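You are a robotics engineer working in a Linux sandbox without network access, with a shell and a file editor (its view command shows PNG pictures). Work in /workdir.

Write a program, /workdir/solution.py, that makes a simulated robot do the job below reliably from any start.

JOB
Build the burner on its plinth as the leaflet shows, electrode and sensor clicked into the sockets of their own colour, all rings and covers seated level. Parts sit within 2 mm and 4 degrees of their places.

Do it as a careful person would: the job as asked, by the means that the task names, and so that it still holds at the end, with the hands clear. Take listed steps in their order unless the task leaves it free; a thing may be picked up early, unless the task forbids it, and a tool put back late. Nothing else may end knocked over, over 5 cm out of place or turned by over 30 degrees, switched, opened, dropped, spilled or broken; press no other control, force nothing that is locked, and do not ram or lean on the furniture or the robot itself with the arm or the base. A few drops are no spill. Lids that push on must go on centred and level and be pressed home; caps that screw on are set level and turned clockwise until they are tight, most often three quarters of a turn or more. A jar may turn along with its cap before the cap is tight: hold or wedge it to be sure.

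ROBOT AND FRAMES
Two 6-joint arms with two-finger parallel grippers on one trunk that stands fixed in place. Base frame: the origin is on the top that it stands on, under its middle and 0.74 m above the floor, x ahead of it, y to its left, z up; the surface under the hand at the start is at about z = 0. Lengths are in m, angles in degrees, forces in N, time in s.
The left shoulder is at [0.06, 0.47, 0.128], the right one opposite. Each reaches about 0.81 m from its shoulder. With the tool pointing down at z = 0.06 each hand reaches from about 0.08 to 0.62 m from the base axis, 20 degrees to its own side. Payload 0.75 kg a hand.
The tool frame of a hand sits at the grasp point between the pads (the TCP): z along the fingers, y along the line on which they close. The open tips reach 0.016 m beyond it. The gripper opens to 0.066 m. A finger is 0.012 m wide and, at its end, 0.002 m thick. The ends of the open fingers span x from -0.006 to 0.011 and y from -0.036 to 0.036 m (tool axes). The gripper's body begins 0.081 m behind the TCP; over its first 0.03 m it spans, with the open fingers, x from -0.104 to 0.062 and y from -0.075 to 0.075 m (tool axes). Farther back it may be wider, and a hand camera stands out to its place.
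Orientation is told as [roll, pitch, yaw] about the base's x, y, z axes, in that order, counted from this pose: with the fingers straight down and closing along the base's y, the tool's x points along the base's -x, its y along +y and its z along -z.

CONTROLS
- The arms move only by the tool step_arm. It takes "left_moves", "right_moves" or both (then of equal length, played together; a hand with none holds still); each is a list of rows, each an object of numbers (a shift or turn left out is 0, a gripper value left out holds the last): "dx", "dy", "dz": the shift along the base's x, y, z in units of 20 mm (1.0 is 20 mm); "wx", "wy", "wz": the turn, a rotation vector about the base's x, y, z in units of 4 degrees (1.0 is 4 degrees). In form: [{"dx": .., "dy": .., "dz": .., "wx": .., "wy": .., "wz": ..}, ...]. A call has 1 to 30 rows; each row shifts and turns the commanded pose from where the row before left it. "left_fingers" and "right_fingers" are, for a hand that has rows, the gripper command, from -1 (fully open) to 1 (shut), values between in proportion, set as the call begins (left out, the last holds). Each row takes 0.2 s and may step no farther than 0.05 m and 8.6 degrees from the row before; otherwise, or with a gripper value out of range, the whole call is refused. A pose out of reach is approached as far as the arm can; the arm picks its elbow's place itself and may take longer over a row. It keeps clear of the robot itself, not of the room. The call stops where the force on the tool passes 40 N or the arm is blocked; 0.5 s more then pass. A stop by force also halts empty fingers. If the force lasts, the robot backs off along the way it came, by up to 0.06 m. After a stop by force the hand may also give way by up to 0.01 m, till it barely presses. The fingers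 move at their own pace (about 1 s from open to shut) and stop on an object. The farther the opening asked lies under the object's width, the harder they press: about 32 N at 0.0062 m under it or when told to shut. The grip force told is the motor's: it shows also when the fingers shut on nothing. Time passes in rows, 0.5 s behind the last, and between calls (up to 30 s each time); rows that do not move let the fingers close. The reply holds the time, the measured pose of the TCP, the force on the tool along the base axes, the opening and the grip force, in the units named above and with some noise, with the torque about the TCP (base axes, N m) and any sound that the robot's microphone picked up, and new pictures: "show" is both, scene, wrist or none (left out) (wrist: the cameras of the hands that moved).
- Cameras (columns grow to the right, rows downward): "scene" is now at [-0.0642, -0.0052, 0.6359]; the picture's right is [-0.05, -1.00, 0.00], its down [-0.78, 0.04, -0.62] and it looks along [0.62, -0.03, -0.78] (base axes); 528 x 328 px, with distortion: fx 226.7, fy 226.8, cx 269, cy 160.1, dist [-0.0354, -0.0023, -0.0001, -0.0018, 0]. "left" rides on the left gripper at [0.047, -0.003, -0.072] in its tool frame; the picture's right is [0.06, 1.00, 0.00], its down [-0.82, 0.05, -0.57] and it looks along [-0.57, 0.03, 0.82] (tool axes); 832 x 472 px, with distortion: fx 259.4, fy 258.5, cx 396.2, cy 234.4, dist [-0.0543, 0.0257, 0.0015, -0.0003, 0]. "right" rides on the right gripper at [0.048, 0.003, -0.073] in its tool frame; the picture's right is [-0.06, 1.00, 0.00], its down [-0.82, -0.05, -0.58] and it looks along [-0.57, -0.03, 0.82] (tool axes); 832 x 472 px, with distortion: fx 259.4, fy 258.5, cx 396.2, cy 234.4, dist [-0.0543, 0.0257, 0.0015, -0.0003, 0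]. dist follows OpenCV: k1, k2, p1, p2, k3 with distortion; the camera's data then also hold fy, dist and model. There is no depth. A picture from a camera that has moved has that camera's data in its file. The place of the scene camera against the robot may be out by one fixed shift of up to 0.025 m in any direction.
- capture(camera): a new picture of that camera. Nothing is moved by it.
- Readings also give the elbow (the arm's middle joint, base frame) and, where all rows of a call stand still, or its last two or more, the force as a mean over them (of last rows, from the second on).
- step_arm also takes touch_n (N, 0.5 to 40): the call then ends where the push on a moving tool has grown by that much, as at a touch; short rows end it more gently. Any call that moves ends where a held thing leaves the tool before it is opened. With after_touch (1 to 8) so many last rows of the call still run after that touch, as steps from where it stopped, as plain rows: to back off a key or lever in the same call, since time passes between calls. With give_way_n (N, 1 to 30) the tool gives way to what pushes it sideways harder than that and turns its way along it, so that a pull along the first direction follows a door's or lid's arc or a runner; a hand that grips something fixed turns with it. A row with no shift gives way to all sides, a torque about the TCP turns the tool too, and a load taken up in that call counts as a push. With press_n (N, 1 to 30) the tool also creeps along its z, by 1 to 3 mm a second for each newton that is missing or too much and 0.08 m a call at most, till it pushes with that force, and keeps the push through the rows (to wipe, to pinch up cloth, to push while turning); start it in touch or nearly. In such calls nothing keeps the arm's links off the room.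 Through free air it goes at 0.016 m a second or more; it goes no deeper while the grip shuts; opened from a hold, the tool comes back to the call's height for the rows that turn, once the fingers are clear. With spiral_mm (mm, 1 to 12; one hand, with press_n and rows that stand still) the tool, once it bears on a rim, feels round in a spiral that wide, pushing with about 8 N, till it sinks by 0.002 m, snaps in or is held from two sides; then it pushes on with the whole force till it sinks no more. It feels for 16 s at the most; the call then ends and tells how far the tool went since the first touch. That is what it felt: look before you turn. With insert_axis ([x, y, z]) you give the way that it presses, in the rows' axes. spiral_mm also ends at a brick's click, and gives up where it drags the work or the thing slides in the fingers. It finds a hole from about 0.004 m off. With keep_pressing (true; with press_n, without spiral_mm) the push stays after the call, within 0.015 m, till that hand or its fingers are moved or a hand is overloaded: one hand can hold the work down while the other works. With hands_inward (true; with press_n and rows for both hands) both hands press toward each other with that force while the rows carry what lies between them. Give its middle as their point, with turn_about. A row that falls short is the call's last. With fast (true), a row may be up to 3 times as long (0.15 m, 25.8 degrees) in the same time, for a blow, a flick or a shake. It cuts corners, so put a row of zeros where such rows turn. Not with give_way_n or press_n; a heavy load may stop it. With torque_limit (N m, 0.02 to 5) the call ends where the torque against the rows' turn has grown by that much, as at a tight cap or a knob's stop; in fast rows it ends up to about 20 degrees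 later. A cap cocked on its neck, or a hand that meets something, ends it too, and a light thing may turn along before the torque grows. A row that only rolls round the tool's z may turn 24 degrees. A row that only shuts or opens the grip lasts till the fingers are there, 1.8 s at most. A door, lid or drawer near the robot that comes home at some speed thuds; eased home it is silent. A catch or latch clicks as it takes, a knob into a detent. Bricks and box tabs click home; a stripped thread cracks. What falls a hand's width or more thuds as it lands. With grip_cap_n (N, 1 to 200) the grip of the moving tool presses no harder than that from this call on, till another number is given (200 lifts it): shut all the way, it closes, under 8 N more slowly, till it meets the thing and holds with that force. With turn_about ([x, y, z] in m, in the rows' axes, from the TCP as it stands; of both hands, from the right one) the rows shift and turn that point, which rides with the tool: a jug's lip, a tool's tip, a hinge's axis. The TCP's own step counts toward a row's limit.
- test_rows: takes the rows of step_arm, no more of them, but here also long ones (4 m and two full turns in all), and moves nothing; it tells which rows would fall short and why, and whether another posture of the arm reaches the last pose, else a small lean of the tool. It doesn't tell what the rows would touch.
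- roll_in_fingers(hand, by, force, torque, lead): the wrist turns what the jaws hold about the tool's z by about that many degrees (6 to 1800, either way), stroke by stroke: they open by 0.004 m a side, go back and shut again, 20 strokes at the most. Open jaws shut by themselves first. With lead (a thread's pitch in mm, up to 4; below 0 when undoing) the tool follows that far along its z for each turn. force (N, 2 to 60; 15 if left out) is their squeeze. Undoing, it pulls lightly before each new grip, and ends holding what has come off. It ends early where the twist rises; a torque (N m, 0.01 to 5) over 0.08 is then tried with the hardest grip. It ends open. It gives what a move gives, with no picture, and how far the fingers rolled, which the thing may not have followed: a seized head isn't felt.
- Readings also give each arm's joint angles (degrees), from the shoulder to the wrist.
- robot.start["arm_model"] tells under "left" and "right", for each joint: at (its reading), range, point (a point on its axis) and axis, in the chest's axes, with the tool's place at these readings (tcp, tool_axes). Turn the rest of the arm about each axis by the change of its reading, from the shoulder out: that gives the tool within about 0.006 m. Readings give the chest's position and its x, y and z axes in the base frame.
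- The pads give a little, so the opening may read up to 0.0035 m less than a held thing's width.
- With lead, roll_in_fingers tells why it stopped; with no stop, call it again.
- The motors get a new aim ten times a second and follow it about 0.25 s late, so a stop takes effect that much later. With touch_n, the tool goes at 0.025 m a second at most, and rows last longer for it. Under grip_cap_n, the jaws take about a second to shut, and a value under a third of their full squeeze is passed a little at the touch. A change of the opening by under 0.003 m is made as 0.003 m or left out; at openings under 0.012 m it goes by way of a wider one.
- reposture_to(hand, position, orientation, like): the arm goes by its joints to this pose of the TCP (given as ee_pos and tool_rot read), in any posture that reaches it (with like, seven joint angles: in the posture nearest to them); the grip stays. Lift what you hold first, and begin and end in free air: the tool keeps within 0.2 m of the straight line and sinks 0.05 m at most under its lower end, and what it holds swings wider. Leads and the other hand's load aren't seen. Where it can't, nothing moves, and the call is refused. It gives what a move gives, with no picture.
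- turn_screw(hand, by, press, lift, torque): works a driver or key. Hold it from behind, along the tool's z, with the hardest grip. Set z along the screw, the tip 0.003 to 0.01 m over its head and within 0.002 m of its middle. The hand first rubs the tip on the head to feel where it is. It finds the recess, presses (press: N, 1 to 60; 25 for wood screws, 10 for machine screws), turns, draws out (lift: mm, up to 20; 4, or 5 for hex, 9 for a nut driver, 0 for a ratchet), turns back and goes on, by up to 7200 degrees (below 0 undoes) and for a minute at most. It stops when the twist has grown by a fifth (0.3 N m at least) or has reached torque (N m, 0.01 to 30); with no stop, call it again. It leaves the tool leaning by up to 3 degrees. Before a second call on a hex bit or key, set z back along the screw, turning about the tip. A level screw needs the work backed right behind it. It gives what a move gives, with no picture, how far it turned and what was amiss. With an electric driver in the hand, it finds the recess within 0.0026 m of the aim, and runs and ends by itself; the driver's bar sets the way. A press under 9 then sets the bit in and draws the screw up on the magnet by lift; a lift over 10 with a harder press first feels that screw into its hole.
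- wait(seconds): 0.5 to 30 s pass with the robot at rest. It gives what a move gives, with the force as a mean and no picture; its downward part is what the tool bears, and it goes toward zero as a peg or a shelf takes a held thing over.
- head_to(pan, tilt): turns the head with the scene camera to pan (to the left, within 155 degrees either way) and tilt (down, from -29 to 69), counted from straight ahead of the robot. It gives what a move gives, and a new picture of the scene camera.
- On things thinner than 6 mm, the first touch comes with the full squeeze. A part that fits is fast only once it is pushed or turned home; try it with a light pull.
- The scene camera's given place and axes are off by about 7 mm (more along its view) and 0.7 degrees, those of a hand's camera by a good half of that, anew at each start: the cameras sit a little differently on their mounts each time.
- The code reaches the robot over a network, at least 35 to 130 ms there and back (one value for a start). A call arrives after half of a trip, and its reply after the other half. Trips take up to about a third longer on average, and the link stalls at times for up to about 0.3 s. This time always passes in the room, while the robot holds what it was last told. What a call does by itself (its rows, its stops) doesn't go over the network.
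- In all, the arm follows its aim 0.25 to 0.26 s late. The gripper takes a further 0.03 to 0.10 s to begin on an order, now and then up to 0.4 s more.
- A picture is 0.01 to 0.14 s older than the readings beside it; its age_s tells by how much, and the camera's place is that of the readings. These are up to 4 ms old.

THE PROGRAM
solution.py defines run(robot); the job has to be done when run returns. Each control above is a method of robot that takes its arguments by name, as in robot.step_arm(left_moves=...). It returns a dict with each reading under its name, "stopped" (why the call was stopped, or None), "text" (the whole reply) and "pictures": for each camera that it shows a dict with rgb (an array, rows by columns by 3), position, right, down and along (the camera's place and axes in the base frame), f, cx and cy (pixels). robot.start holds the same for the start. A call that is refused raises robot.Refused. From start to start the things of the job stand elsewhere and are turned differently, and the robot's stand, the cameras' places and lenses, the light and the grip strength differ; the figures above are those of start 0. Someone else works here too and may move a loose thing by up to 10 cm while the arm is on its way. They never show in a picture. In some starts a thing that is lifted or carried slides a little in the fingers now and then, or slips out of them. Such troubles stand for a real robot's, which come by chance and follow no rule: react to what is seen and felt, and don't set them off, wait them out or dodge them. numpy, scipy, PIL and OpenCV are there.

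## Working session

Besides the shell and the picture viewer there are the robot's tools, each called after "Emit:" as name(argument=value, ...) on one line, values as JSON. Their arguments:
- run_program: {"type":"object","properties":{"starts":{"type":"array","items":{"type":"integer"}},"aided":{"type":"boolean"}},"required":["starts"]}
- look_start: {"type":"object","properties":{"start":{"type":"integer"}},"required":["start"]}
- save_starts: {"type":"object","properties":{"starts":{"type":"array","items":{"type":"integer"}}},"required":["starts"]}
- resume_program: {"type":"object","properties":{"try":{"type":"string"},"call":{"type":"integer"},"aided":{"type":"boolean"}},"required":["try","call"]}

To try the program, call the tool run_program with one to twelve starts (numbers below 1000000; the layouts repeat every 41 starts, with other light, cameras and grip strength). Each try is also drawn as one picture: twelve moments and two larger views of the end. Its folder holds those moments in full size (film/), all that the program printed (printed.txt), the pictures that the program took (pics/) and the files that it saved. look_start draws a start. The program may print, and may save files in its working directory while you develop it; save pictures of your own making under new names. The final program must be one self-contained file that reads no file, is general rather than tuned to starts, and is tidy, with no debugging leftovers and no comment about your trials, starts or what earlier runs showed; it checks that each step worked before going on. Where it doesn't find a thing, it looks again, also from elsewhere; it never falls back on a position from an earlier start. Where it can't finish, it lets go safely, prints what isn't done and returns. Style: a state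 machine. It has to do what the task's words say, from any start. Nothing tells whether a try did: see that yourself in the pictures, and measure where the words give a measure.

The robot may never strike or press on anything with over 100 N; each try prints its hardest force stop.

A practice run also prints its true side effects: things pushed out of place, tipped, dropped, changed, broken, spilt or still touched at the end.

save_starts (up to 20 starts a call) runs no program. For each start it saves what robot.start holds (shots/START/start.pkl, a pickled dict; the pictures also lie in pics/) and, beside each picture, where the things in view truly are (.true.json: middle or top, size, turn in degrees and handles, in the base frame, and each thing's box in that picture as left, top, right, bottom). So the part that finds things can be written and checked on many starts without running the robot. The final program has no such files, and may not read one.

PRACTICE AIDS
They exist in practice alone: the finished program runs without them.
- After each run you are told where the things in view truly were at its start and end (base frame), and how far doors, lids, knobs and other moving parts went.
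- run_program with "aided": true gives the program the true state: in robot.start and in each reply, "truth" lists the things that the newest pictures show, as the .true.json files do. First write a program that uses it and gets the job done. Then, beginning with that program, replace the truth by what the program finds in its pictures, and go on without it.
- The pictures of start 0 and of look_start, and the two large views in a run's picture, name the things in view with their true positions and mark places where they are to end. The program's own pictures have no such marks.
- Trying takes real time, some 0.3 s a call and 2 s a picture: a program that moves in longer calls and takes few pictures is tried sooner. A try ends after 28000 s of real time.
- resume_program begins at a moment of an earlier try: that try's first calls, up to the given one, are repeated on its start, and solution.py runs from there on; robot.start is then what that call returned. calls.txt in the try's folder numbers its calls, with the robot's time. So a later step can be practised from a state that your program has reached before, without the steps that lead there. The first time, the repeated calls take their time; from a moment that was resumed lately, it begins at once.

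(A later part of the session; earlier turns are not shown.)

```bash
cd /workdir && cat src/a_math.py src/b_shape.py src/c_parts.py
```

```text
import collections
import copy
import functools
import itertools
import re

import cv2
import numpy as np
from scipy.linalg import eigh
from scipy.optimize import least_squares
from scipy.spatial.transform import Rotation

MM = 0.001
DEG = np.pi / 180
UP = np.array([0.0, 0.0, 1.0])
FINGERS_DOWN = np.diag([-1.0, 1.0, -1.0])


# ---------------------------------------------------------------- rigid motions

def turn(vector):
    return cv2.Rodrigues(np.asarray(vector, float))[0]


def turn_vector(matrix):
    return Rotation.from_matrix(matrix).as_rotvec()


def pose(place=(0, 0, 0), axes=None):
    result = np.eye(4)
    result[:3, 3] = place
    if axes is not None:
        result[:3, :3] = axes
    return result


def level_pose(x, y, z, yaw=0.0):
    return pose((x, y, z), turn(UP * yaw))


def spun(frame, angles):
    return np.array([frame @ level_pose(0, 0, 0, angle) for angle in angles])


def hand_pose(place, yaw, pitch=0.0):
    return pose(place, turn(UP * yaw) @ turn([0, pitch, 0]) @ FINGERS_DOWN)


def inverse(frame):
    return pose(-frame[:3, :3].T @ frame[:3, 3], frame[:3, :3].T)


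def carry(frame, points):
    return np.asarray(points, float) @ frame[:3, :3].T + frame[:3, 3]


def nudged(frame, step):
    """The frame shifted by step[:3] and turned about its origin by step[3:], both in the outer axes."""
    return pose(frame[:3, 3] + step[:3], turn(step[3:]) @ frame[:3, :3])


def shifted(frame, shift):
    return pose(frame[:3, 3] + shift, frame[:3, :3])


def gap(goal, frame):
    """The step for which nudged(frame, step) is the goal; also for stacks of frames."""
    turned = turn_vector(goal[..., :3, :3] @ np.swapaxes(frame[..., :3, :3], -1, -2))
    return np.concatenate([goal[..., :3, 3] - frame[..., :3, 3], turned], -1)


def cross_matrix(v):
    return np.array([[0, -v[2], v[1]], [v[2], 0, -v[0]], [-v[1], v[0], 0.0]])


def wrap(angle):
    return (angle + np.pi) % (2 * np.pi) - np.pi


def yaw_of(frame):
    return np.arctan2(frame[1, 0], frame[0, 0])


def tilt_of(frame):
    return np.arccos(np.clip(frame[2, 2], -1, 1))


def unit(v):
    return v / (np.linalg.norm(v, axis=-1, keepdims=True) + 1e-12)


def squared_up(columns):
    return Rotation.from_matrix(np.array(columns, float).T).as_matrix()


# ---------------------------------------------------------------- shapes

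class Shape:
    """Turned bodies and straight edges, given in mm in a thing's own frame (z up from its foot).

    A body is ((x, y), corners): the place of its axis and the (radius, height) corners of its section.
    A smooth shape shows no edges but its contour.
    """

    def __init__(self, bodies=(), lines=(), smooth=False):
        self.bodies, self.lines, self.smooth = list(bodies), list(lines), smooth
        points, tangents, faces = [], [], []
        for axis, corners in bodies:
            for (radius, height), following in zip(corners, corners[1:]):
                faces.append((*axis, radius, height, *following))
            for radius, height in set(corners):
                if radius > 0:
                    angle = np.linspace(0, 2 * np.pi, 14 + int(1.4 * radius), endpoint=False)
                    outward = np.c_[np.cos(angle), np.sin(angle), 0 * angle]
                    points.append(outward * radius + (*axis, height))
                    tangents.append(np.cross(UP, outward))
        for start, end in np.array(lines, float):
            count = max(6, int(np.linalg.norm(end - start) / 4))
            points.append(start + np.outer((np.arange(count) + 0.5) / count, end - start))
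            tangents.append(np.tile(unit(end - start), (count, 1)))
        self.points = np.vstack(points) * MM
        self.tangents = np.vstack(tangents)
        self.faces = np.array(faces, float).reshape(-1, 6) * MM
        self.height = self.points[:, 2].max()
        self.radius = np.hypot(*self.points[:, :2].T).max()

    def joined(self, other, place):
        """This shape with another one standing on it at that place (mm)."""
        bodies = [(np.add(axis, place[:2]), [(radius, height + place[2]) for radius, height in corners])
                  for axis, corners in other.bodies]
        return Shape(self.bodies + bodies, self.lines + [np.add(line, place) for line in other.lines])

    def skin(self):
        """Points about a millimetre apart all over the turned faces."""
        found = []
        for x, y, r0, z0, r1, z1 in self.faces:
            for share in np.linspace(0, 1, 3 + int(np.hypot(r1 - r0, z1 - z0) / MM))[1:-1]:
                radius, height = r0 + share * (r1 - r0), z0 + share * (z1 - z0)
                angle = np.linspace(0, 2 * np.pi, 4 + int(6 * radius / MM), endpoint=False)
                found.append(np.c_[x + radius * np.cos(angle), y + radius * np.sin(angle), height + 0 * angle])
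        return np.vstack(found)

    def flanks(self, eye):
        """Points along the contours of the outer walls, as seen from the eye, and their tangents."""
        points, tangents = [np.zeros((0, 3))], [np.zeros((0, 3))]
        for x, y, r0, z0, r1, z1 in self.faces[self.faces[:, 5] - self.faces[:, 3] > 4 * MM]:
            cosine = (r0 + (r1 - r0) * (eye[2] - z0) / (z1 - z0)) / (np.hypot(eye[0] - x, eye[1] - y) + 1e-9)
            for side in (-1, 1) if abs(cosine) < 0.83 else ():
                angle = np.arctan2(eye[1] - y, eye[0] - x) + side * np.arccos(cosine)
                low, high = np.array([(x + r * np.cos(angle), y + r * np.sin(angle), z) for r, z in ((r0, z0), (r1, z1))])
                shares = np.arange(MM, z1 - z0 - MM / 2, 1.5 * MM) / (z1 - z0)
                points.append(low + np.outer(shares, high - low))
                tangents.append(np.tile(unit(high - low), (len(shares), 1)))
        return np.vstack(points), np.vstack(tangents)

    def hides(self, points, eye):
        """Which of the points lie behind one of the faces, as seen from the eye."""
        way = unit(eye - points)
        x, y, r0, z0, r1, z1 = self.faces.T
        px, py, pz = points[:, :1] - x, points[:, 1:2] - y, points[:, 2:] - z0
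        wx, wy, wz = way[:, :1], way[:, 1:2], way[:, 2:] + 1e-9
        rise = np.where(z1 == z0, 1e-6, z1 - z0)
        slope = (r1 - r0) / rise
        radius, growth = r0 + slope * pz, slope * wz
        a = wx * wx + wy * wy - growth * growth
        b = px * wx + py * wy - radius * growth
        square = b * b - a * (px * px + py * py - radius * radius)
        hidden = np.zeros(len(points), bool)
        for sign in (-1, 1):
            distance = (sign * np.sqrt(np.abs(square)) - b) / a
            share = (pz + distance * wz) / rise
            hidden |= ((square > 0) & (distance > 0.5 * MM) & (share >= 0) & (share <= 1)).any(1)
        return hidden

    def outline(self, eye):
        """The edge points that can be seen from the eye, with their tangents."""
        points, tangents = map(np.vstack, zip((self.points, self.tangents), self.flanks(eye)))
        shown = ~self.hides(points, eye)
        if self.smooth:
            shown &= ~self.hides(points, 2 * points - eye)
        return points[shown], tangents[shown]


def rectangle(half_x, half_y, height):
    corners = [(half_x * a, half_y * b, height) for a, b in ((1, 1), (-1, 1), (-1, -1), (1, -1))]
    return list(zip(corners, corners[1:] + corners[:1]))


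# ---------------------------------------------------------------- the burner and the fingers

SOCKETS = ((-32.55, 0), (0, 32.55))
STANDS = np.array([(x, y, 31.5) for x in (-68, 68) for y in (-68, 68)]) * MM

PLINTH_RINGS = [((0, 0), [(58.8, 31), (58.8, 45), (51.5, 45), (50.1, 43.45), (50.1, 32)]),
                ((0, 0), [(17.8, 32), (17.8, 45), (12.35, 45), (11.2, 43.6), (11.2, 32)])]
PLINTH_SOCKETS = [(socket, [(7.45, 32), (7.45, 42.45), (2.75, 42.45), (0, 42.3)]) for socket in SOCKETS]
PLINTH = Shape(PLINTH_RINGS + PLINTH_SOCKETS, rectangle(92, 92, 30.8))
PLINTH_PLAIN = Shape(PLINTH_RINGS, rectangle(92, 92, 30.8))
PLINTH_AFAR = Shape(PLINTH_RINGS, rectangle(92, 92, 30.8) + rectangle(100, 100, 27))
PLINTH_KEYS = Shape(PLINTH_SOCKETS)
PLINTH_BLOCK = Shape(lines=rectangle(101, 101, 32))
HOLDER = Shape(lines=rectangle(50, 12.5, 23))
HOLDER_PLACES = ((30, 0, 13), (-30, 0, 13))
HOLDER_TOP = Shape([(place[:2], [(0, 22.5), (12.5, 22.5)]) for place in HOLDER_PLACES])

PIN_BODY = [(5, 10), (5, 32), (3, 37), (1, 37), (1, 45), (0, 45)]
ELECTRODE, SENSOR = PINS = [Shape([((0, 0), [(0, 0), (peg - 1, 0), (peg, 1), (peg, 10)] + PIN_BODY)]) for peg in (2.25, 3)]
PIN_TIP = np.array([0, 0, 44.0]) * MM
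TUBE = Shape([((0, 0), [(7.05, 0), (9.7, 0), (10.85, 1.2), (10.85, 10.5), (13.5, 10.5), (13.5, 31.6), (12.1, 34), (9.4, 34),
                        (7.05, 0)])])
BRASS_RING = Shape([((0, 0), [(48.2, 1.3), (49.5, 0), (60, 0), (60, 12.6), (59, 14), (49.5, 14), (48.2, 12.7), (48.2, 1.3)])])
BLACK_RING = Shape([((0, 0), [(42.75, 0), (46.4, 0), (46.4, 6), (62.5, 6), (62.5, 10), (60.15, 12.6), (42.75, 13), (42.75, 0)])])
CROWN = Shape([((0, 0), [(14.3, 0), (22, 0), (22, 17.5), (21.4, 19), (15.4, 19), (14.3, 17.5), (14.3, 0)])])
COVER = Shape([((0, 0), [(0, 0), (13.1, 0), (13.1, 6.3), (24.5, 6.3), (24.5, 12.6), (0, 15)])], smooth=True)

HEAD_RIM = ((0, 0), [(43.3, 0), (50, 0), (50, 6), (60, 6), (60, 16), (47, 16), (47, 20.9), (45.9, 22), (43.3, 22), (43.3, 0)])
HEAD_HUB = ((0, 0), [(14.2, 7), (20.6, 7), (20.6, 16.2), (15.25, 16.2), (14.2, 14.5), (14.2, 7)])
HEAD_EYELETS = [(socket, [(5.6, 8.9), (11.6, 8.9), (11.6, 14.9), (7.1, 14.9), (5.6, 13.25), (5.6, 8.9)]) for socket in SOCKETS]
HEAD_SPOKES = [[turn(UP * angle * DEG) @ (radius, side, 14.5) for radius in (22, 41)]
               for angle in (15, 135, 255, 315) for side in (-2.7, 2.7)]
HEAD = Shape([HEAD_RIM, HEAD_HUB] + HEAD_EYELETS, HEAD_SPOKES)
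HEAD_ROUND = Shape([HEAD_RIM, HEAD_HUB])
HEAD_KEYS = Shape(HEAD_EYELETS, HEAD_SPOKES)

FINGER = np.array([(15.8, 17.6, -20.0), (8.6, 2.1, 16.0), (8.6, 0.2, 16.0), (-1.3, 0.2, 16.0), (-23.4, 6.3, -45.2)])
WIDEST = 0.066


def finger_corners(opening):
    """For both fingers the corners (mm, tool frame) of the contour that the hand's camera sees."""
    return [(FINGER + (0, opening / MM / 2, 0)) * (1, side, 1) for side in (1, -1)]


def finger_shape(opening):
    return Shape(lines=[(corners[i], corners[i + 1]) for corners in finger_corners(opening) for i in (0, 2, 3)])


def hand_points(opening):
    """Points (tool frame) all round both fingers, and on the front of the gripper's body."""
    fingers = []
    for back in (0, 3, 6, 10, 15, 21, 28, 36, 48, 62):
        left, right = -1.3 - 0.37 * back, 8.6 + 0.2 * back
        for x in np.linspace(left, right, 4 + back // 8):
            for y in np.linspace(0.2 + 0.09 * back, 2.1 + 0.43 * back, 2 + back // 12):
                fingers += [(x, side * (opening / MM / 2 + y), 16 - back) for side in (1, -1)]
    body = itertools.product(np.linspace(-104, 62, 7), np.linspace(-75, 75, 7), [-76])
    return np.array(fingers) * MM, np.array(list(body) + [(65, 0, -62)]) * MM
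```

```bash
cd /workdir && cat src/d_view.py
```

```text
# ---------------------------------------------------------------- pictures

class View:
    """A picture, its lens and the camera's frame (x right, y down, z ahead)."""

    def __init__(self, picture):
        self.image = cv2.GaussianBlur(np.asarray(picture['rgb'], np.float32), (0, 0), 0.5)
        self.focus = np.array([picture['f'], picture.get('fy', picture['f'])])
        self.middle = np.array([picture['cx'], picture['cy']])
        self.distortion = picture.get('dist', [0.0] * 5)
        self.frame = pose(picture['position'], squared_up([picture[name] for name in ('right', 'down', 'along')]))
        self.grain = float(np.median(np.linalg.norm(np.diff(self.image[::4], axis=1), axis=2)))
        self.hiders = []
        self.mask([])

    def mask(self, polygons):
        """Leave these polygons and the picture's border out of all searching."""
        self.open = np.pad(np.ones(np.array(self.image.shape[:2]) - 8, np.uint8), 4)
        for polygon in polygons:
            cv2.fillPoly(self.open, [np.int32(polygon)], 0)
            cv2.polylines(self.open, [np.int32(polygon)], True, 0, 9)
        self.brightness = float(np.median(self.image[::4, ::4][self.open[::4, ::4] > 0].mean(1)))
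        self._slants = None

    def behind(self, *hiders):
        """This picture with things (shape, frame) that hide what lies behind them."""
        view = copy.copy(self)
        view.hiders = list(hiders)
        return view

    def seen_from(self, frame):
        """This picture with its camera told in that frame."""
        view = copy.copy(self)
        view.frame = inverse(frame) @ self.frame
        view.hiders = [(shape, inverse(frame) @ place) for shape, place in self.hiders]
        return view

    def pixels(self, points):
        """Pixels of points in the base frame; points outside the lens's cone come out far off the picture."""
        local = (points - self.frame[:3, 3]) @ self.frame[:3, :3]
        depth = np.maximum(local[..., 2], 1e-3)
        x, y = local[..., 0] / depth, local[..., 1] / depth
        k1, k2, p1, p2, k3 = self.distortion
        r2 = x * x + y * y
        scale = 1 + r2 * (k1 + r2 * (k2 + r2 * k3))
        plane = np.stack([x * scale + 2 * p1 * x * y + p2 * (r2 + 2 * x * x),
                          y * scale + 2 * p2 * x * y + p1 * (r2 + 2 * y * y)], -1)
        return np.where((r2 < 4)[..., None], plane * self.focus + self.middle, -1e3)

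    def edge_pixels(self, points, tangents):
        """Pixels of edge points, the edges' normals in the picture, and how long a metre of edge looks."""
        pixels = self.pixels(points)
        along = (self.pixels(points + 1e-4 * tangents) - pixels) / 1e-4
        return pixels, unit(along)[..., ::-1] * (1, -1), np.linalg.norm(along, axis=-1)

    def shows(self, pixels):
        columns = np.clip(np.round(pixels[..., 0]), 0, self.open.shape[1] - 1).astype(int)
        rows = np.clip(np.round(pixels[..., 1]), 0, self.open.shape[0] - 1).astype(int)
        return self.open[rows, columns] > 0

    def unhidden(self, points, hiders):
        """Which points in the base frame this picture shows, with these things in the way."""
        shown = self.shows(self.pixels(points))
        for hider, place in hiders:
            shown &= ~hider.hides(carry(inverse(place), points), carry(inverse(place), self.frame[:3, 3]))
        return shown

    def outline(self, shape, frame):
        """The shape's edge points and tangents that this picture shows, in the shape's frame."""
        points, tangents = shape.outline(carry(inverse(frame), self.frame[:3, 3]))
        shown = self.unhidden(carry(frame, points), self.hiders)
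        return points[shown], tangents[shown]

    def colours(self, shape, frame):
        """The picture's colours at points of the shape's skin that it shows."""
        points = carry(frame, shape.skin[np.linspace(0, len(shape.skin) - 1, 400).astype(int)])
        pixels = self.pixels(points[self.unhidden(points, self.hiders + [(shape, frame)])])
        return sample(self.image, pixels[None])[0] if len(pixels) else np.zeros((0, 3))

    def slants(self):
        """For each pixel the doubled angle of its edge as a vector, of length 0 (no edge) to 1 (a clear one)."""
        if self._slants is None:
            self._slants = edge_slants(self.image, self.grain) * self.open[..., None]
        return self._slants

    def nearest_edges(self, pixels, normals, reach):
        """How far along each normal the nearest edge lies (px), and how clear it is (0 to 1)."""
        steps = np.arange(-reach - 1, reach + 1.01, 0.25)
        tangents = normals[:, ::-1] * (-1, 1)
        across = pixels[:, None] + normals[:, None] * steps[:, None]
        profile = sum(sample(self.image, across + k * tangents[:, None], cv2.INTER_CUBIC)
                      for k in (-1.5, -0.5, 0.5, 1.5)) / 4
        slope = np.linalg.norm(profile[:, 4:] - profile[:, :-4], axis=2)
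        before, here, after = slope[:, :-2], slope[:, 1:-1], slope[:, 2:]
        steps = steps[3:-3]
        peaks = np.where((here > after) & (here >= before), np.maximum(here - 1.2 * self.grain - 0.5, 0), 0)
        best = np.arange(len(pixels)), np.argmax(np.sqrt(peaks) * np.exp(-0.5 * (steps / reach) ** 2), axis=1)
        bend = before[best] - 2 * here[best] + after[best] - 1e-9
        offsets = steps[best[1]] + 0.25 * np.clip(0.5 * (before[best] - after[best]) / bend, -1, 1)
        return offsets, peaks[best] / (peaks[best] + 4)


def sample(image, pixels, method=cv2.INTER_LINEAR):
    return cv2.remap(image, pixels.astype(np.float32), None, method, borderMode=cv2.BORDER_CONSTANT)


def edge_slants(image, grain):
    smooth = cv2.GaussianBlur(image, (0, 0), 0.8)
    gx, gy = cv2.Sobel(smooth, cv2.CV_32F, 1, 0) / 8, cv2.Sobel(smooth, cv2.CV_32F, 0, 1) / 8
    xx, yy, xy = (gx * gx).sum(2), (gy * gy).sum(2), (gx * gy).sum(2)
    return np.dstack([xx - yy, 2 * xy]) / (xx + yy + (2 + grain) ** 2)[..., None]


# ---------------------------------------------------------------- fitting shapes to pictures

# How far (px) the rounds of a fit look for edges.
WIDE, CLOSE, FINE = (8, 7, 6, 5, 4, 3, 2, 1.5), (4, 3, 2, 2, 1.5, 1.5), (2, 1.5, 1.5)


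class Sighting:
    """Where a shape was found, how well that is known, and how much of its outline was met by edges."""

    def __init__(self, frame, certainty, match, count):
        self.frame, self.certainty, self.match, self.count = frame, certainty, match, count


def edge_equations(shape, frame, view, reach):
    """For each outline point: its motion across its edge per step of the frame, the way to go, and a weight."""
    points, tangents = view.outline(shape, frame)
    if not len(points):
        return np.zeros((0, 6)), np.zeros(0), np.zeros(0)
    points = carry(frame, points)
    pixels, normals, _ = view.edge_pixels(points, tangents @ frame[:3, :3].T)
    offsets, weights = view.nearest_edges(pixels, normals, reach)
    by_shift = np.stack([((view.pixels(points + 1e-5 * axis) - pixels) * normals).sum(1) / 1e-5
                         for axis in np.eye(3)], 1)
    return np.hstack([by_shift, np.cross(points - frame[:3, 3], by_shift)]), offsets, weights


def fit(shape, guess, views, spread, reaches=CLOSE):
    """Draw the shape's outline onto the pictures' edges; spread is the guess's doubt along and about x, y, z."""
    frame, prior = guess, np.diag(np.asarray(spread, float) ** -2.0)
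    for reach in reaches:
        rows, offsets, weights = (np.concatenate(column) for column in
                                  zip(*[edge_equations(shape, frame, view, reach) for view in views]))
        step = np.zeros(6)
        for width in (1.0, 0.6, 0.4, 0.3, 0.25):
            trust = weights / (1 + ((offsets - rows @ step) / (width * reach)) ** 2)
            certainty = (rows * trust[:, None]).T @ rows
            step = np.linalg.solve(certainty + prior, rows.T @ (trust * offsets) + prior @ gap(guess, frame))
        frame = nudged(frame, step)
    met = weights * np.exp(-((offsets - rows @ step) / 0.7) ** 2)
    ways = unit(rows[:, :3])
    met_by_way = eigh((ways * met[:, None]).T @ ways, ways.T @ ways + 1e-3 * np.eye(3), eigvals_only=True)
    return Sighting(frame, certainty, np.prod(np.abs(met_by_way)) ** (1 / 3), len(met))


def slants_under(shape, frames, views, most_points):
    """For many frames that are much alike, at points of the outline: how clear an edge is there, and how far along it."""
    clear, along = [np.zeros((len(frames), 0))], [np.zeros((len(frames), 0))]
    for view in views:
        points, tangents = view.outline(shape, frames[len(frames) // 2])
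        if len(points):
            some = np.linspace(0, len(points) - 1, min(most_points, len(points))).astype(int)
            axes = frames[:, :3, :3].transpose(0, 2, 1)
            pixels, normals, _ = view.edge_pixels(points[some] @ axes + frames[:, None, :3, 3], tangents[some] @ axes)
            slants = sample(view.slants(), pixels)
            nx, ny = normals[..., 0], normals[..., 1]
            clear.append(np.linalg.norm(slants, axis=2))
            along.append(slants[..., 0] * (nx * nx - ny * ny) + slants[..., 1] * 2 * nx * ny)
    return np.hstack(clear), np.hstack(along)


def edge_scores(shape, frames, views, most_points=120):
    """For each of the frames, how well the shape's outline runs along edges there."""
    along = slants_under(shape, frames, views, most_points)[1]
    return along.sum(1) / (along.shape[1] + 10)


def purity(shape, frame, views):
    """The share of the edges under the outline that run along it; on a mere pattern it is near 0."""
    clear, along = slants_under(shape, frame[None], views, 1000)
    return along.sum() / (clear.sum() + 1e-6)


def best_fit(shape, frames, views, spread, keep=3, reaches=CLOSE):
    """The best of the fits that start from the likeliest frames."""
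    likeliest = frames[np.argsort(-edge_scores(shape, frames, views))[:keep]]
    return max((fit(shape, frame, views, spread, reaches) for frame in likeliest), key=lambda sighting: sighting.match)


def grid(width, step, third=0.0, third_step=1.0):
    """Vectors on a grid that reaches out by width in x and y, and by third in z."""
    lines = [np.arange(-round(w / s), round(w / s) + 1) * s for w, s in ((width, step), (width, step), (third, third_step))]
    return np.array(list(itertools.product(*lines)))


def around(frame, shifts=((0, 0, 0),), turns=((0, 0, 0),), height=0.0):
    """The frame, turned in each way about its point at that height, and shifted in each way."""
    axes = Rotation.from_rotvec(np.array(turns, float)).as_matrix() @ frame[:3, :3]
    frames = np.tile(np.eye(4), (len(axes), len(shifts), 1, 1))
    frames[..., :3, :3] = axes[:, None]
    frames[..., :3, 3] = (carry(frame, UP * height) - axes[:, :, 2] * height)[:, None] + shifts
    return frames.reshape(-1, 4, 4)


# ---------------------------------------------------------------- the table seen from above

class Chart:
    """A grid over the part of the table that the arms work on; rows run along x, columns along y."""

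    def __init__(self, step):
        self.step, self.corner = step, np.array([0.04, -0.72])
        self.places = self.corner + step * np.moveaxis(np.mgrid[:int(0.62 / step), :int(1.38 / step)], 0, -1)

    def cells(self, points):
        cells = np.round((points[..., :2] - self.corner) / self.step).astype(int)
        return tuple(np.moveaxis(np.clip(cells, 0, np.array(self.places.shape[:2]) - 1), -1, 0))

    def laid(self, view, height):
        """The picture as laid onto the level plane at that height, and where it shows that plane."""
        pixels = view.pixels(np.dstack([self.places, np.full(self.places.shape[:2], height)]))
        return sample(view.image, pixels), view.shows(pixels)

    def spots(self, shape, frames, views, keep, region=True):
        """The likeliest poses of a shape that stands like one of the frames, but anywhere in the region."""
        layers = functools.cache(lambda level: self.edges(views, level * 4 * MM))
        scores = np.array([self.votes(shape, frame, layers) for frame in frames])
        return [shifted(frames[scores[:, row, column].argmax()], (*self.places[row, column], 0))
                for row, column in self.peaks(scores.max(0), keep, region)]

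    def blobs(self, shape, floor, views, keep, region):
        """The places where something of the size of the lying shape stands out most by its colour from all round it."""
        colours, cover, height = 0, 1e-3, floor + shape.radius
        for view in views:
            image, shown = self.laid(view, height)
            colours, cover = colours + shown[..., None] * np.log(image / view.brightness + 0.1), cover + shown[..., None]
        colours = cv2.GaussianBlur(np.float32(colours / cover), (0, 0), 0.4 * shape.radius / self.step)
        colours -= 0.8 * colours.mean(2, keepdims=True)
        reach, ways = (shape.height / 2 + 0.012) / self.step, np.arange(0, 360, 30) * DEG
        contrasts = [np.linalg.norm(colours - np.roll(colours, (int(reach * np.cos(way)), int(reach * np.sin(way))), (0, 1)), axis=2)
                     for way in ways]
        return [np.append(self.places[row, column], height)
                for row, column in self.peaks(np.min(contrasts, 0), keep, region & (cover[..., 0] > 1))]

    def changes(self, views, earlier, heights, keep, region):
        """The places at these heights where the pictures differ most from earlier ones from the same stations."""
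        total, cover = 0 * heights, 0.5
        for view, old in itertools.product(views, earlier):
            if np.abs(view.frame - old.frame)[:3, 3].max() < 0.015:
                (now, shown), (then, shown_then) = self.laid(view, heights), self.laid(old, heights)
                now, then = np.log(now / view.brightness + 0.1), np.log(then / old.brightness + 0.1)
                beyond = np.maximum(now - cv2.dilate(then, None), cv2.erode(then, None) - now).clip(0)
                shown = cv2.erode(np.uint8(shown & shown_then), np.ones((5, 5)))
                total, cover = total + shown * np.linalg.norm(beyond, axis=2).clip(0, 0.25), cover + shown
        scores = cv2.GaussianBlur(total / cover, (0, 0), 4)
        return [np.append(self.places[row, column], heights[row, column])
                for row, column in self.peaks(scores, keep, region & (scores > 0.04))]

    @staticmethod
    def peaks(scores, keep, region):
        """The cells of the highest local peaks in the region."""
        cells = np.argwhere(region & (scores == cv2.dilate(scores, np.ones((15, 15)))))
        return cells[np.argsort(-scores[tuple(cells.T)])[:keep]]

    def votes(self, shape, frame, layers):
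        """For each cell, how well the outline of the shape, shifted there, runs along edges."""
        points, tangents = shape.outline(carry(inverse(frame), UP * 0.4))
        points, tangents = carry(frame, points), tangents @ frame[:3, :3].T
        levels = np.round(points[:, 2] / (4 * MM)).astype(int)
        size = int(np.abs(points[:, :2]).max() / self.step) + 1
        cells = np.round(points[:, :2] / self.step).astype(int) + size
        doubled = 2 * np.arctan2(tangents[:, 1], tangents[:, 0])
        weights = np.c_[np.cos(doubled), -np.sin(doubled), np.ones(len(doubled))]
        votes = np.zeros((3,) + self.places.shape[:2], np.float32)
        for level in set(levels):
            kernel = np.zeros((2 * size + 1, 2 * size + 1, 3), np.float32)
            np.add.at(kernel, tuple(cells[levels == level].T), weights[levels == level])
            for k in range(3):
                votes[k] += cv2.filter2D(layers(level)[k], -1, kernel[..., k], borderType=cv2.BORDER_CONSTANT)
        return (votes[0] + votes[1]) / (votes[2] + 0.4 * len(points))

    def edges(self, views, height):
        """The sums over the pictures of both parts of their edges' slants at that height, and of their cover."""
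        total = np.zeros((3,) + self.places.shape[:2], np.float32)
        for view in views:
            image, shown = self.laid(view, height)
            shown = cv2.erode(np.uint8(shown), np.ones((3, 3)))
            total += np.moveaxis(np.dstack([edge_slants(image, view.grain), shown]), -1, 0) * shown
        return total
```

```bash
cd /workdir && cat src/e_arm.py
```

```text
# ---------------------------------------------------------------- the arms

class Trouble(Exception):
    """A step did not work out."""


class Ear:
    """Counts by their sounds how many pins are latched: a latch snaps as it takes and pops as it lets go."""

    def __init__(self):
        self.latched = 0

    def listen(self, reply):
        for sound in re.findall(r'snap|pop', ' '.join(re.findall(r'heard:.*', reply['text']))):
            self.latched = min(self.latched + 1, len(SOCKETS)) if sound == 'snap' else max(self.latched - 1, 0)
        trace('heard', re.findall(r'heard:.*', reply['text']), self.latched) if 'heard' in reply['text'] else None
        return reply


class Arm:
    """One arm with its gripper and camera. Poses are true ones, as far as base, offsets, flange and mount are known.

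    The joints are soft and sticky: each stays put while its aim is within PLAY of it, and a small step
    ends within SCATTER of where it should. STIFFNESS is in N m per radian.
    """

    JOINTS = [0, 1, 3, 4, 5, 6]
    SHOULDER, WRIST = np.eye(6)[1], [3, 4]
    PLAY = np.array([0.2, 1.2, 0.35, 0.2, 0.2, 0.2]) * DEG
    SCATTER = np.array([0.05, 0, 0, 0.1, 0.15, 0.15]) * DEG
    STIFFNESS = np.array([230.0, 230.0, 450.0, 130.0, 130.0, 130.0])
    BEARING = 0.9 * DEG
    LOWEST = np.array([-160, -95, 18, -120, 25, -165]) * DEG
    HIGHEST = np.array([160, 66, 165, 120, 122, 165]) * DEG

    def __init__(self, robot, side, ear):
        self.robot, self.side, self.ear = robot, side, ear
        self.sign = 1 if side == 'left' else -1
        model, chest = robot.start['arm_model'][side], np.array(robot.start['chest position'])
        self.model_joints = np.array(model['at'])[self.JOINTS] * DEG
        self.model_tool = pose(np.array(model['tcp']) + chest, squared_up(model['tool_axes']))
        self.pivots = np.array(model['point'])[self.JOINTS] + chest
        self.axes = unit(np.array(model['axis'])[self.JOINTS])
        self.set_errors(np.zeros(18))
        self.drag = self.PLAY[1]
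        self.read(robot.start)
        self.nominal_mount = inverse(self.reading) @ View(robot.start['pictures'][side]).frame
        self.mount = self.nominal_mount
        self.aim = self.joints
        self.command = pose(self.reading[:3, 3], FINGERS_DOWN)
        self.sag = gap(self.reading, self.command)

    def set_errors(self, errors):
        """Take these errors of the joints' readings, of the flange's pose and of the base's pose, six each."""
        self.errors, self.offsets = errors, errors[:6]
        self.flange = nudged(np.eye(4), errors[6:12])
        self.base = nudged(pose(self.pivots[0]), errors[12:]) @ pose(-self.pivots[0])

    def kinematics(self, joints):
        """The tool's frame as the motors tell it, and its Jacobian, for one or many sets of joint angles."""
        frame = np.broadcast_to(np.eye(4), joints.shape[:-1] + (4, 4))
        axes, pivots = [], []
        for axis, pivot, angle in zip(self.axes, self.pivots, np.moveaxis(joints - self.model_joints, -1, 0)):
            axes.append(frame[..., :3, :3] @ axis)
            pivots.append(frame[..., :3, :3] @ pivot + frame[..., :3, 3])
            twist = pose(np.cross(pivot, axis), cross_matrix(axis)) - np.diag([0, 0, 0, 1])
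            angle = angle[..., None, None]
            frame = frame @ (np.eye(4) + np.sin(angle) * twist + (1 - np.cos(angle)) * (twist @ twist))
        frame = frame @ self.model_tool
        axes, levers = np.stack(axes, -2), frame[..., None, :3, 3] - np.stack(pivots, -2)
        return frame, np.swapaxes(np.concatenate([np.cross(axes, levers), axes], -1), -1, -2)

    def tool(self, joints=None):
        return self.base @ self.kinematics((self.joints if joints is None else joints) + self.offsets)[0] @ self.flange

    def heading(self, places):
        return np.arctan2(places[..., 1] - self.pivots[0, 1], places[..., 0] - self.pivots[0, 0])

    def outward(self, frame):
        """The level direction away from the trunk or from this arm's base, whichever is nearer."""
        return unit(min(((frame[:3, 3] - place) * (1, 1, 0) for place in (0, self.pivots[0])), key=np.linalg.norm))

    def solve(self, goals, seeds=None):
        """Joint angles for one or many tool poses, and by how much they keep inside the limits (below 0: no way)."""
        goals = inverse(self.base) @ np.asarray(goals) @ inverse(self.flange)
        joints = seeds
        if seeds is None:
            heading = self.heading(goals[..., :3, 3])
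            joints = np.zeros(heading.shape + (6,)) + np.array([0, 15, 75, 0, 80, 0]) * DEG
            joints[..., 0] = heading * self.axes[0, 2]
            roll = wrap(heading - np.arctan2(-goals[..., 0, 1], goals[..., 1, 1]))
            joints[..., 5] = roll * self.axes[0, 2]
        for _ in range(20):
            frames, jacobians = self.kinematics(joints + self.offsets)
            errors = gap(goals, frames)
            reached = np.abs(errors).max(-1) < 1e-5
            if reached.all():
                break
            transposed = np.swapaxes(jacobians, -1, -2)
            steps = np.linalg.solve(transposed @ jacobians + 1e-6 * np.eye(6), transposed @ errors[..., None])[..., 0]
            joints = joints + steps / np.maximum(1, np.abs(steps).max(-1, keepdims=True) / 0.3)
        joints = wrap(joints)
        return joints, np.where(reached, np.minimum(joints - self.LOWEST, self.HIGHEST - joints).min(-1), -1.0)

    def read(self, reply):
        """Take in a reply; the joint angles are refined by the tool's pose, which is told more finely."""
        turned = Rotation.from_euler('xyz', reply[self.side + '_tool_rot'], degrees=True).as_matrix()
        self.reading = pose(reply[self.side + '_ee_pos'], turned @ FINGERS_DOWN)
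        self.opening = reply[self.side + '_opening']
        self.force = np.array(reply[self.side + '_contact_force'])
        joints = np.array(reply[self.side + '_joint angles'])[self.JOINTS] * DEG
        frame, jacobian = self.kinematics(joints)
        weights = np.array([10.0] * 3 + [1.0] * 3)
        self.joints = joints + np.linalg.lstsq(np.vstack([jacobian * weights[:, None], np.eye(6)]),
                                               np.r_[gap(self.reading, frame) * weights, np.zeros(6)], rcond=None)[0]

    def rows_to(self, aims, split=True):
        """The rows that take the joints' aim through the given ones, and the command that they end on."""
        rows, command = [], self.command
        for frame in self.kinematics(np.array(aims))[0]:
            step = gap(nudged(frame, -self.sag), command)
            command = nudged(command, step)
            count = int(max(np.linalg.norm(step[:3]) / 0.049, np.linalg.norm(step[3:]) / (8.4 * DEG))) * split + 1
            row = np.r_[step[:3] / 0.02, step[3:] / (4 * DEG)] / count
            rows += [dict(zip(('dx', 'dy', 'dz', 'wx', 'wy', 'wz'), row.tolist()))] * count
        return rows, command

    def send(self, aims, in_touch=False, **options):
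        """Play the aims. In free air, what the joints then lag behind by more than their play is put down to sag."""
        rows, command = self.rows_to(aims)
        for first in range(0, len(rows), 30):
            last = first + 30 >= len(rows)
            reply = self.robot.step_arm(**{self.side + '_moves': rows[first:first + 30]}, **(options if last else {}))
            self.read(self.ear.listen(reply))
            if reply['stopped'] or 'out of reach' in reply['text']:
                trace('!!', reply['stopped'], [line[:200] for line in reply['text'].split('\n') if 'reach' in line])
                self.command, self.aim, self.sag = self.reading, self.joints, np.zeros(6)
                if in_touch or np.linalg.norm(gap(self.tool(aims[-1]), self.tool())[:3]) < 0.015:
                    return reply
                raise Trouble('the arm was stopped on its way')
        self.command, self.aim = command, np.array(aims[-1])
        if not in_touch:
            self.aim = self.joints + np.clip(self.aim - self.joints, -self.PLAY, self.PLAY)
            self.sag = gap(self.kinematics(self.aim)[0], self.command)
        return reply

    def led(self, path):
        """Aims that run ahead of a path of joint angles by the joints' play."""
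        steps = np.diff(np.vstack([self.joints, path]), axis=0)
        return path + self.PLAY * np.clip(steps / (0.1 * DEG), -1, 1)

    def line_to(self, goal, start, stride):
        """Joint angles along the straight line from the start's joint angles to a tool pose."""
        origin = self.tool(start)
        way = gap(goal, origin)
        count = int(max(np.linalg.norm(way[:3]) / stride, np.linalg.norm(way[3:]) / (5 * DEG))) + 1
        frames = [nudged(origin, way * (i + 1) / count) for i in range(count)]
        return self.solve(frames, np.tile(start, (count, 1)))[0]

    def arc_to(self, goal, start):
        """Joint angles that swing from the start's to a tool pose, with the tool in a flat arch."""
        end, origin = self.solve(goal)[0], self.tool(start)
        distance = np.linalg.norm(goal[:3, 3] - origin[:3, 3])
        count = int(max(distance / 0.03, np.abs(end - start).max() / (7 * DEG))) + 3
        shares = (1 - np.cos(np.pi * np.arange(1, count + 1) / count)) / 2
        path = start + np.outer(shares, end - start)
        frames = self.tool(path)
        arch = min(0.1 * distance, 0.02) * np.sin(np.pi * shares)
        frames[:, 2, 3] = origin[2, 3] + shares * (goal[2, 3] - origin[2, 3]) + arch
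        arched, margins = self.solve(frames, path)
        return np.where(margins[:, None] > 0, arched, path)

    def glide(self, goal, stride=0.012, **options):
        return self.send(self.led(self.line_to(goal, self.joints, stride)), **options)

    def swing(self, goal, **options):
        reply = self.send(self.led(self.arc_to(goal, self.joints)), **options)
        trace('swing', self.side, fmt(gap(goal, self.tool())), 'q', np.round(self.joints / DEG))
        return reply

    def allows(self, *goals, margin=0.0):
        """Whether the robot finds the way through these poses in reach and clear of itself, by that margin."""
        goals = [shifted(goal, -margin * self.outward(goal)) for goal in goals]
        path = self.arc_to(goals[0], self.joints)
        for goal in goals[1:]:
            path = np.vstack([path, self.line_to(goal, path[-1], 0.03)])
        rows = self.rows_to(path[::-(len(path) // 30 + 1)][::-1], split=False)[0]
        text = self.ear.listen(self.robot.test_rows(**{self.side + '_moves': rows}))['text']
        trace('allows', text) if 'fall short' in text else None
        return 'fall short' not in text

    def dipped(self, carried, height, joints=None):
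        """The joint angles at which the shoulder alone brings a frame that rides with the tool to that height."""
        joints = self.joints if joints is None else joints
        for _ in range(4):
            place = (self.tool(joints) @ carried)[:3, 3]
            joints = joints + self.SHOULDER * (place[2] - height) / np.linalg.norm(place[:2] - self.pivots[0, :2])
        return joints

    def lower_shoulder(self, angle):
        count = int(abs(angle) / (0.3 * DEG)) + 1
        self.send([self.aim + self.SHOULDER * angle * (i + 1) / count for i in range(count)], in_touch=True)

    def ease_shoulder(self):
        """Take the shoulder's aim back into its play, so that it neither creeps on nor bears down."""
        self.send([np.where(self.SHOULDER, self.joints + self.drag - 0.8 * self.PLAY, self.aim)], in_touch=True)

    def hover(self, carried, height):
        """Come down to that height through free air by the shoulder alone; what it then lags by is its drag."""
        for _ in range(5):
            way = (self.dipped(carried, height) - self.joints)[1]
            if way < 0.13 * DEG:
                break
            self.lower_shoulder(way)
            self.drag = np.clip((self.aim - self.joints)[1], 0.6 * DEG, 2 * DEG)
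        trace('hover', round(((self.tool() @ carried)[2, 3] - height) / MM, 1), _, 'drag', round(self.drag / DEG, 2))

    def dip(self, carried, height):
        """From hovering go on down by the shoulder alone, so that the other joints stay as they are."""
        self.lower_shoulder((self.dipped(carried, height) - self.aim)[1] + self.drag)

    def sink(self, carried, height):
        """Dip to that height in steps that bear down only lightly, till there or held up."""
        trace_history = []
        for _ in range(6):
            before, way = self.joints, (self.dipped(carried, height) - self.joints)[1]
            self.lower_shoulder(before[1] + self.drag + min(way, self.BEARING) - self.aim[1])
            trace_history.append(round(float((self.joints - before)[1] / DEG), 2))
            if way < self.BEARING or (self.joints - before)[1] < 0.2 * self.BEARING:
                break
        trace('sink', trace_history, self.force)

    def slide(self, goal, carried, height):
        """Dip through the goal and on to that height, or till held up, in short steps that the wrist keeps plumb."""
        trace_history = []
        for _ in range(20):
            now, lags = (self.tool() @ carried)[2, 3], self.aim - self.joints
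            trace_history.append((round((now - height) / MM), round(float(np.hypot(*gap(goal, self.tool() @ carried)[:2]) / MM), 1)))
            if now < height + 2 * MM or lags[1] > self.drag + self.BEARING:
                break
            ahead = self.tool(self.dipped(carried, min(now - 3 * MM, goal[2, 3]))) @ carried
            step = np.zeros(6)
            step[self.WRIST] = self.wrist_turns() @ (goal - ahead)[:2, 3]
            lead = np.clip(lags * np.sign(step), 0.7 * self.PLAY, 2 * self.PLAY)
            aim = np.where(np.abs(step) > 0.1 * DEG, self.joints + step + np.sign(step) * lead, self.aim)
            aim[1] = self.joints[1] + max(lags[1], self.drag) + self.BEARING / 2
            self.send([(self.aim + aim) / 2, aim], in_touch=True)
        trace('slide', *trace_history)

    def wrist_turns(self):
        """The matrix that turns a level shift of the tool into turns of the wrist's first two joints."""
        return np.linalg.inv(self.kinematics(self.joints)[1][:2, self.WRIST])

    def stir(self):
        """While the shoulder bears down, lead the tool round a spiral with the wrist; tells whether it then sank."""
        start, wrist, across = self.joints, self.WRIST, self.wrist_turns()
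        for index in range(1, 16):
            radius, angle = min(1 + 0.15 * index, 2.6) * MM * (index < 15), index * 65 * DEG
            aim, goal = self.aim.copy(), start[wrist] + across @ (radius * np.cos(angle), radius * np.sin(angle))
            aim[wrist] = goal + self.PLAY[wrist] * np.sign(goal - self.joints[wrist])
            self.send([aim], in_touch=True)
            if (self.joints - start)[1] > 0.4 * self.BEARING:
                trace('stir', index, round(float((self.joints - start)[1] / DEG), 2))
                return True
        trace('stir failed', round(float((self.joints - start)[1] / DEG), 2))
        return False

    def rise(self, height):
        """Go up by about that much by the shoulder alone."""
        start = np.where(self.SHOULDER, self.joints - self.PLAY, self.aim)
        way = self.dipped(np.eye(4), self.tool()[2, 3] + height) - self.joints
        self.send([start + way * share for share in np.linspace(0, 1, 5)], in_touch=True)

    def steer(self, goal, carried, yaw_margin):
        """Turn base and wrist a little, so that a dip takes a frame that rides with the tool through the goal."""
        weights = 1 / np.array([0.6 * MM] * 3 + [1.3 * DEG, 1.3 * DEG, yaw_margin])
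        trace_history = []
        for reluctance in np.linspace(1, 5, 12):
            joints = self.dipped(carried, goal[2, 3])
            tool = self.tool(joints)
            error = gap(goal, tool @ carried) * weights
            trace_history.append((round(float(np.linalg.norm(error[:3]) * 0.6), 1), round(float(np.linalg.norm(error[3:])), 1)))
            jacobian = self.kinematics(joints + self.offsets)[1]
            jacobian[:3] -= cross_matrix(tool[:3, :3] @ carried[:3, 3]) @ jacobian[3:]
            step = self.sparing_step(jacobian * weights[:, None], error, reluctance)
            if not step.any():
                break
            trace_history.append(''.join(map(str, np.flatnonzero(step))))
            lead = np.maximum((self.aim - self.joints) * np.sign(step), 0.7 * self.PLAY)
            self.send([np.where(step, self.joints + step + np.sign(step) * lead, self.aim)], in_touch=True)
        trace('steer', *trace_history, fmt(error / weights))

    def sparing_step(self, jacobian, error, reluctance):
        """The step of base and wrist that leaves the least error, counting a cost for each joint that is moved."""
        costs = reluctance * (0.25 + 0.5 * (jacobian ** 2).sum(0) * self.SCATTER ** 2)
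        choices = []
        for base, *wrist in itertools.product((False, True), repeat=4):
            used = np.array([base, True, False, *wrist])
            step, columns = np.zeros(6), jacobian[:, used]
            step[used] = np.linalg.solve(columns.T @ columns + np.eye(used.sum()) * 0.03 / DEG ** 2, columns.T @ error)
            choices.append((((error - jacobian @ step) ** 2).sum() + costs[used].sum(), step))
        return min(choices, key=lambda choice: choice[0])[1] * (1 - self.SHOULDER)

    def press(self, force):
        """Aim the soft joints further on, so that the tool bears down harder by that force."""
        way = self.kinematics(self.joints)[1][:3].T @ (-force * UP) / self.STIFFNESS
        self.send([self.aim + way / 2, self.aim + way], in_touch=True)

    def relax(self):
        self.send([(self.aim + self.joints) / 2, self.joints], in_touch=True)

    def fingers(self, width):
        return {self.side + '_fingers': float(np.clip(1 - 2 * width / WIDEST, -1, 1))}

    def grip(self, width):
        self.send([self.aim], in_touch=True, **self.fingers(width))
        trace('grip', width, self.opening)

    def look(self):
        reply = self.send([self.aim], in_touch=True, show='wrist')
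        view = View(reply['pictures'][self.side])
        view.arm, view.joints, view.opening = self, self.joints, self.opening
        self.place(view)
        trace_view(view)
        return view

    def place(self, view):
        """Give a picture of this hand its true camera frame, and mask the fingers in it."""
        view.frame = self.mount
        fingers = []
        for corners, outward in zip(finger_corners(view.opening), (1, -1)):
            pixels = view.pixels(corners * MM)
            edge = view.middle[0] + 1500 * outward
            fingers.append([(edge, pixels[0, 1] - 25), pixels[0] + (60 * outward, -5), *pixels,
                            4 * pixels[4] - 3 * pixels[3], (edge, 2000)])
        view.mask(fingers)
        view.frame = self.tool(view.joints) @ self.mount
```

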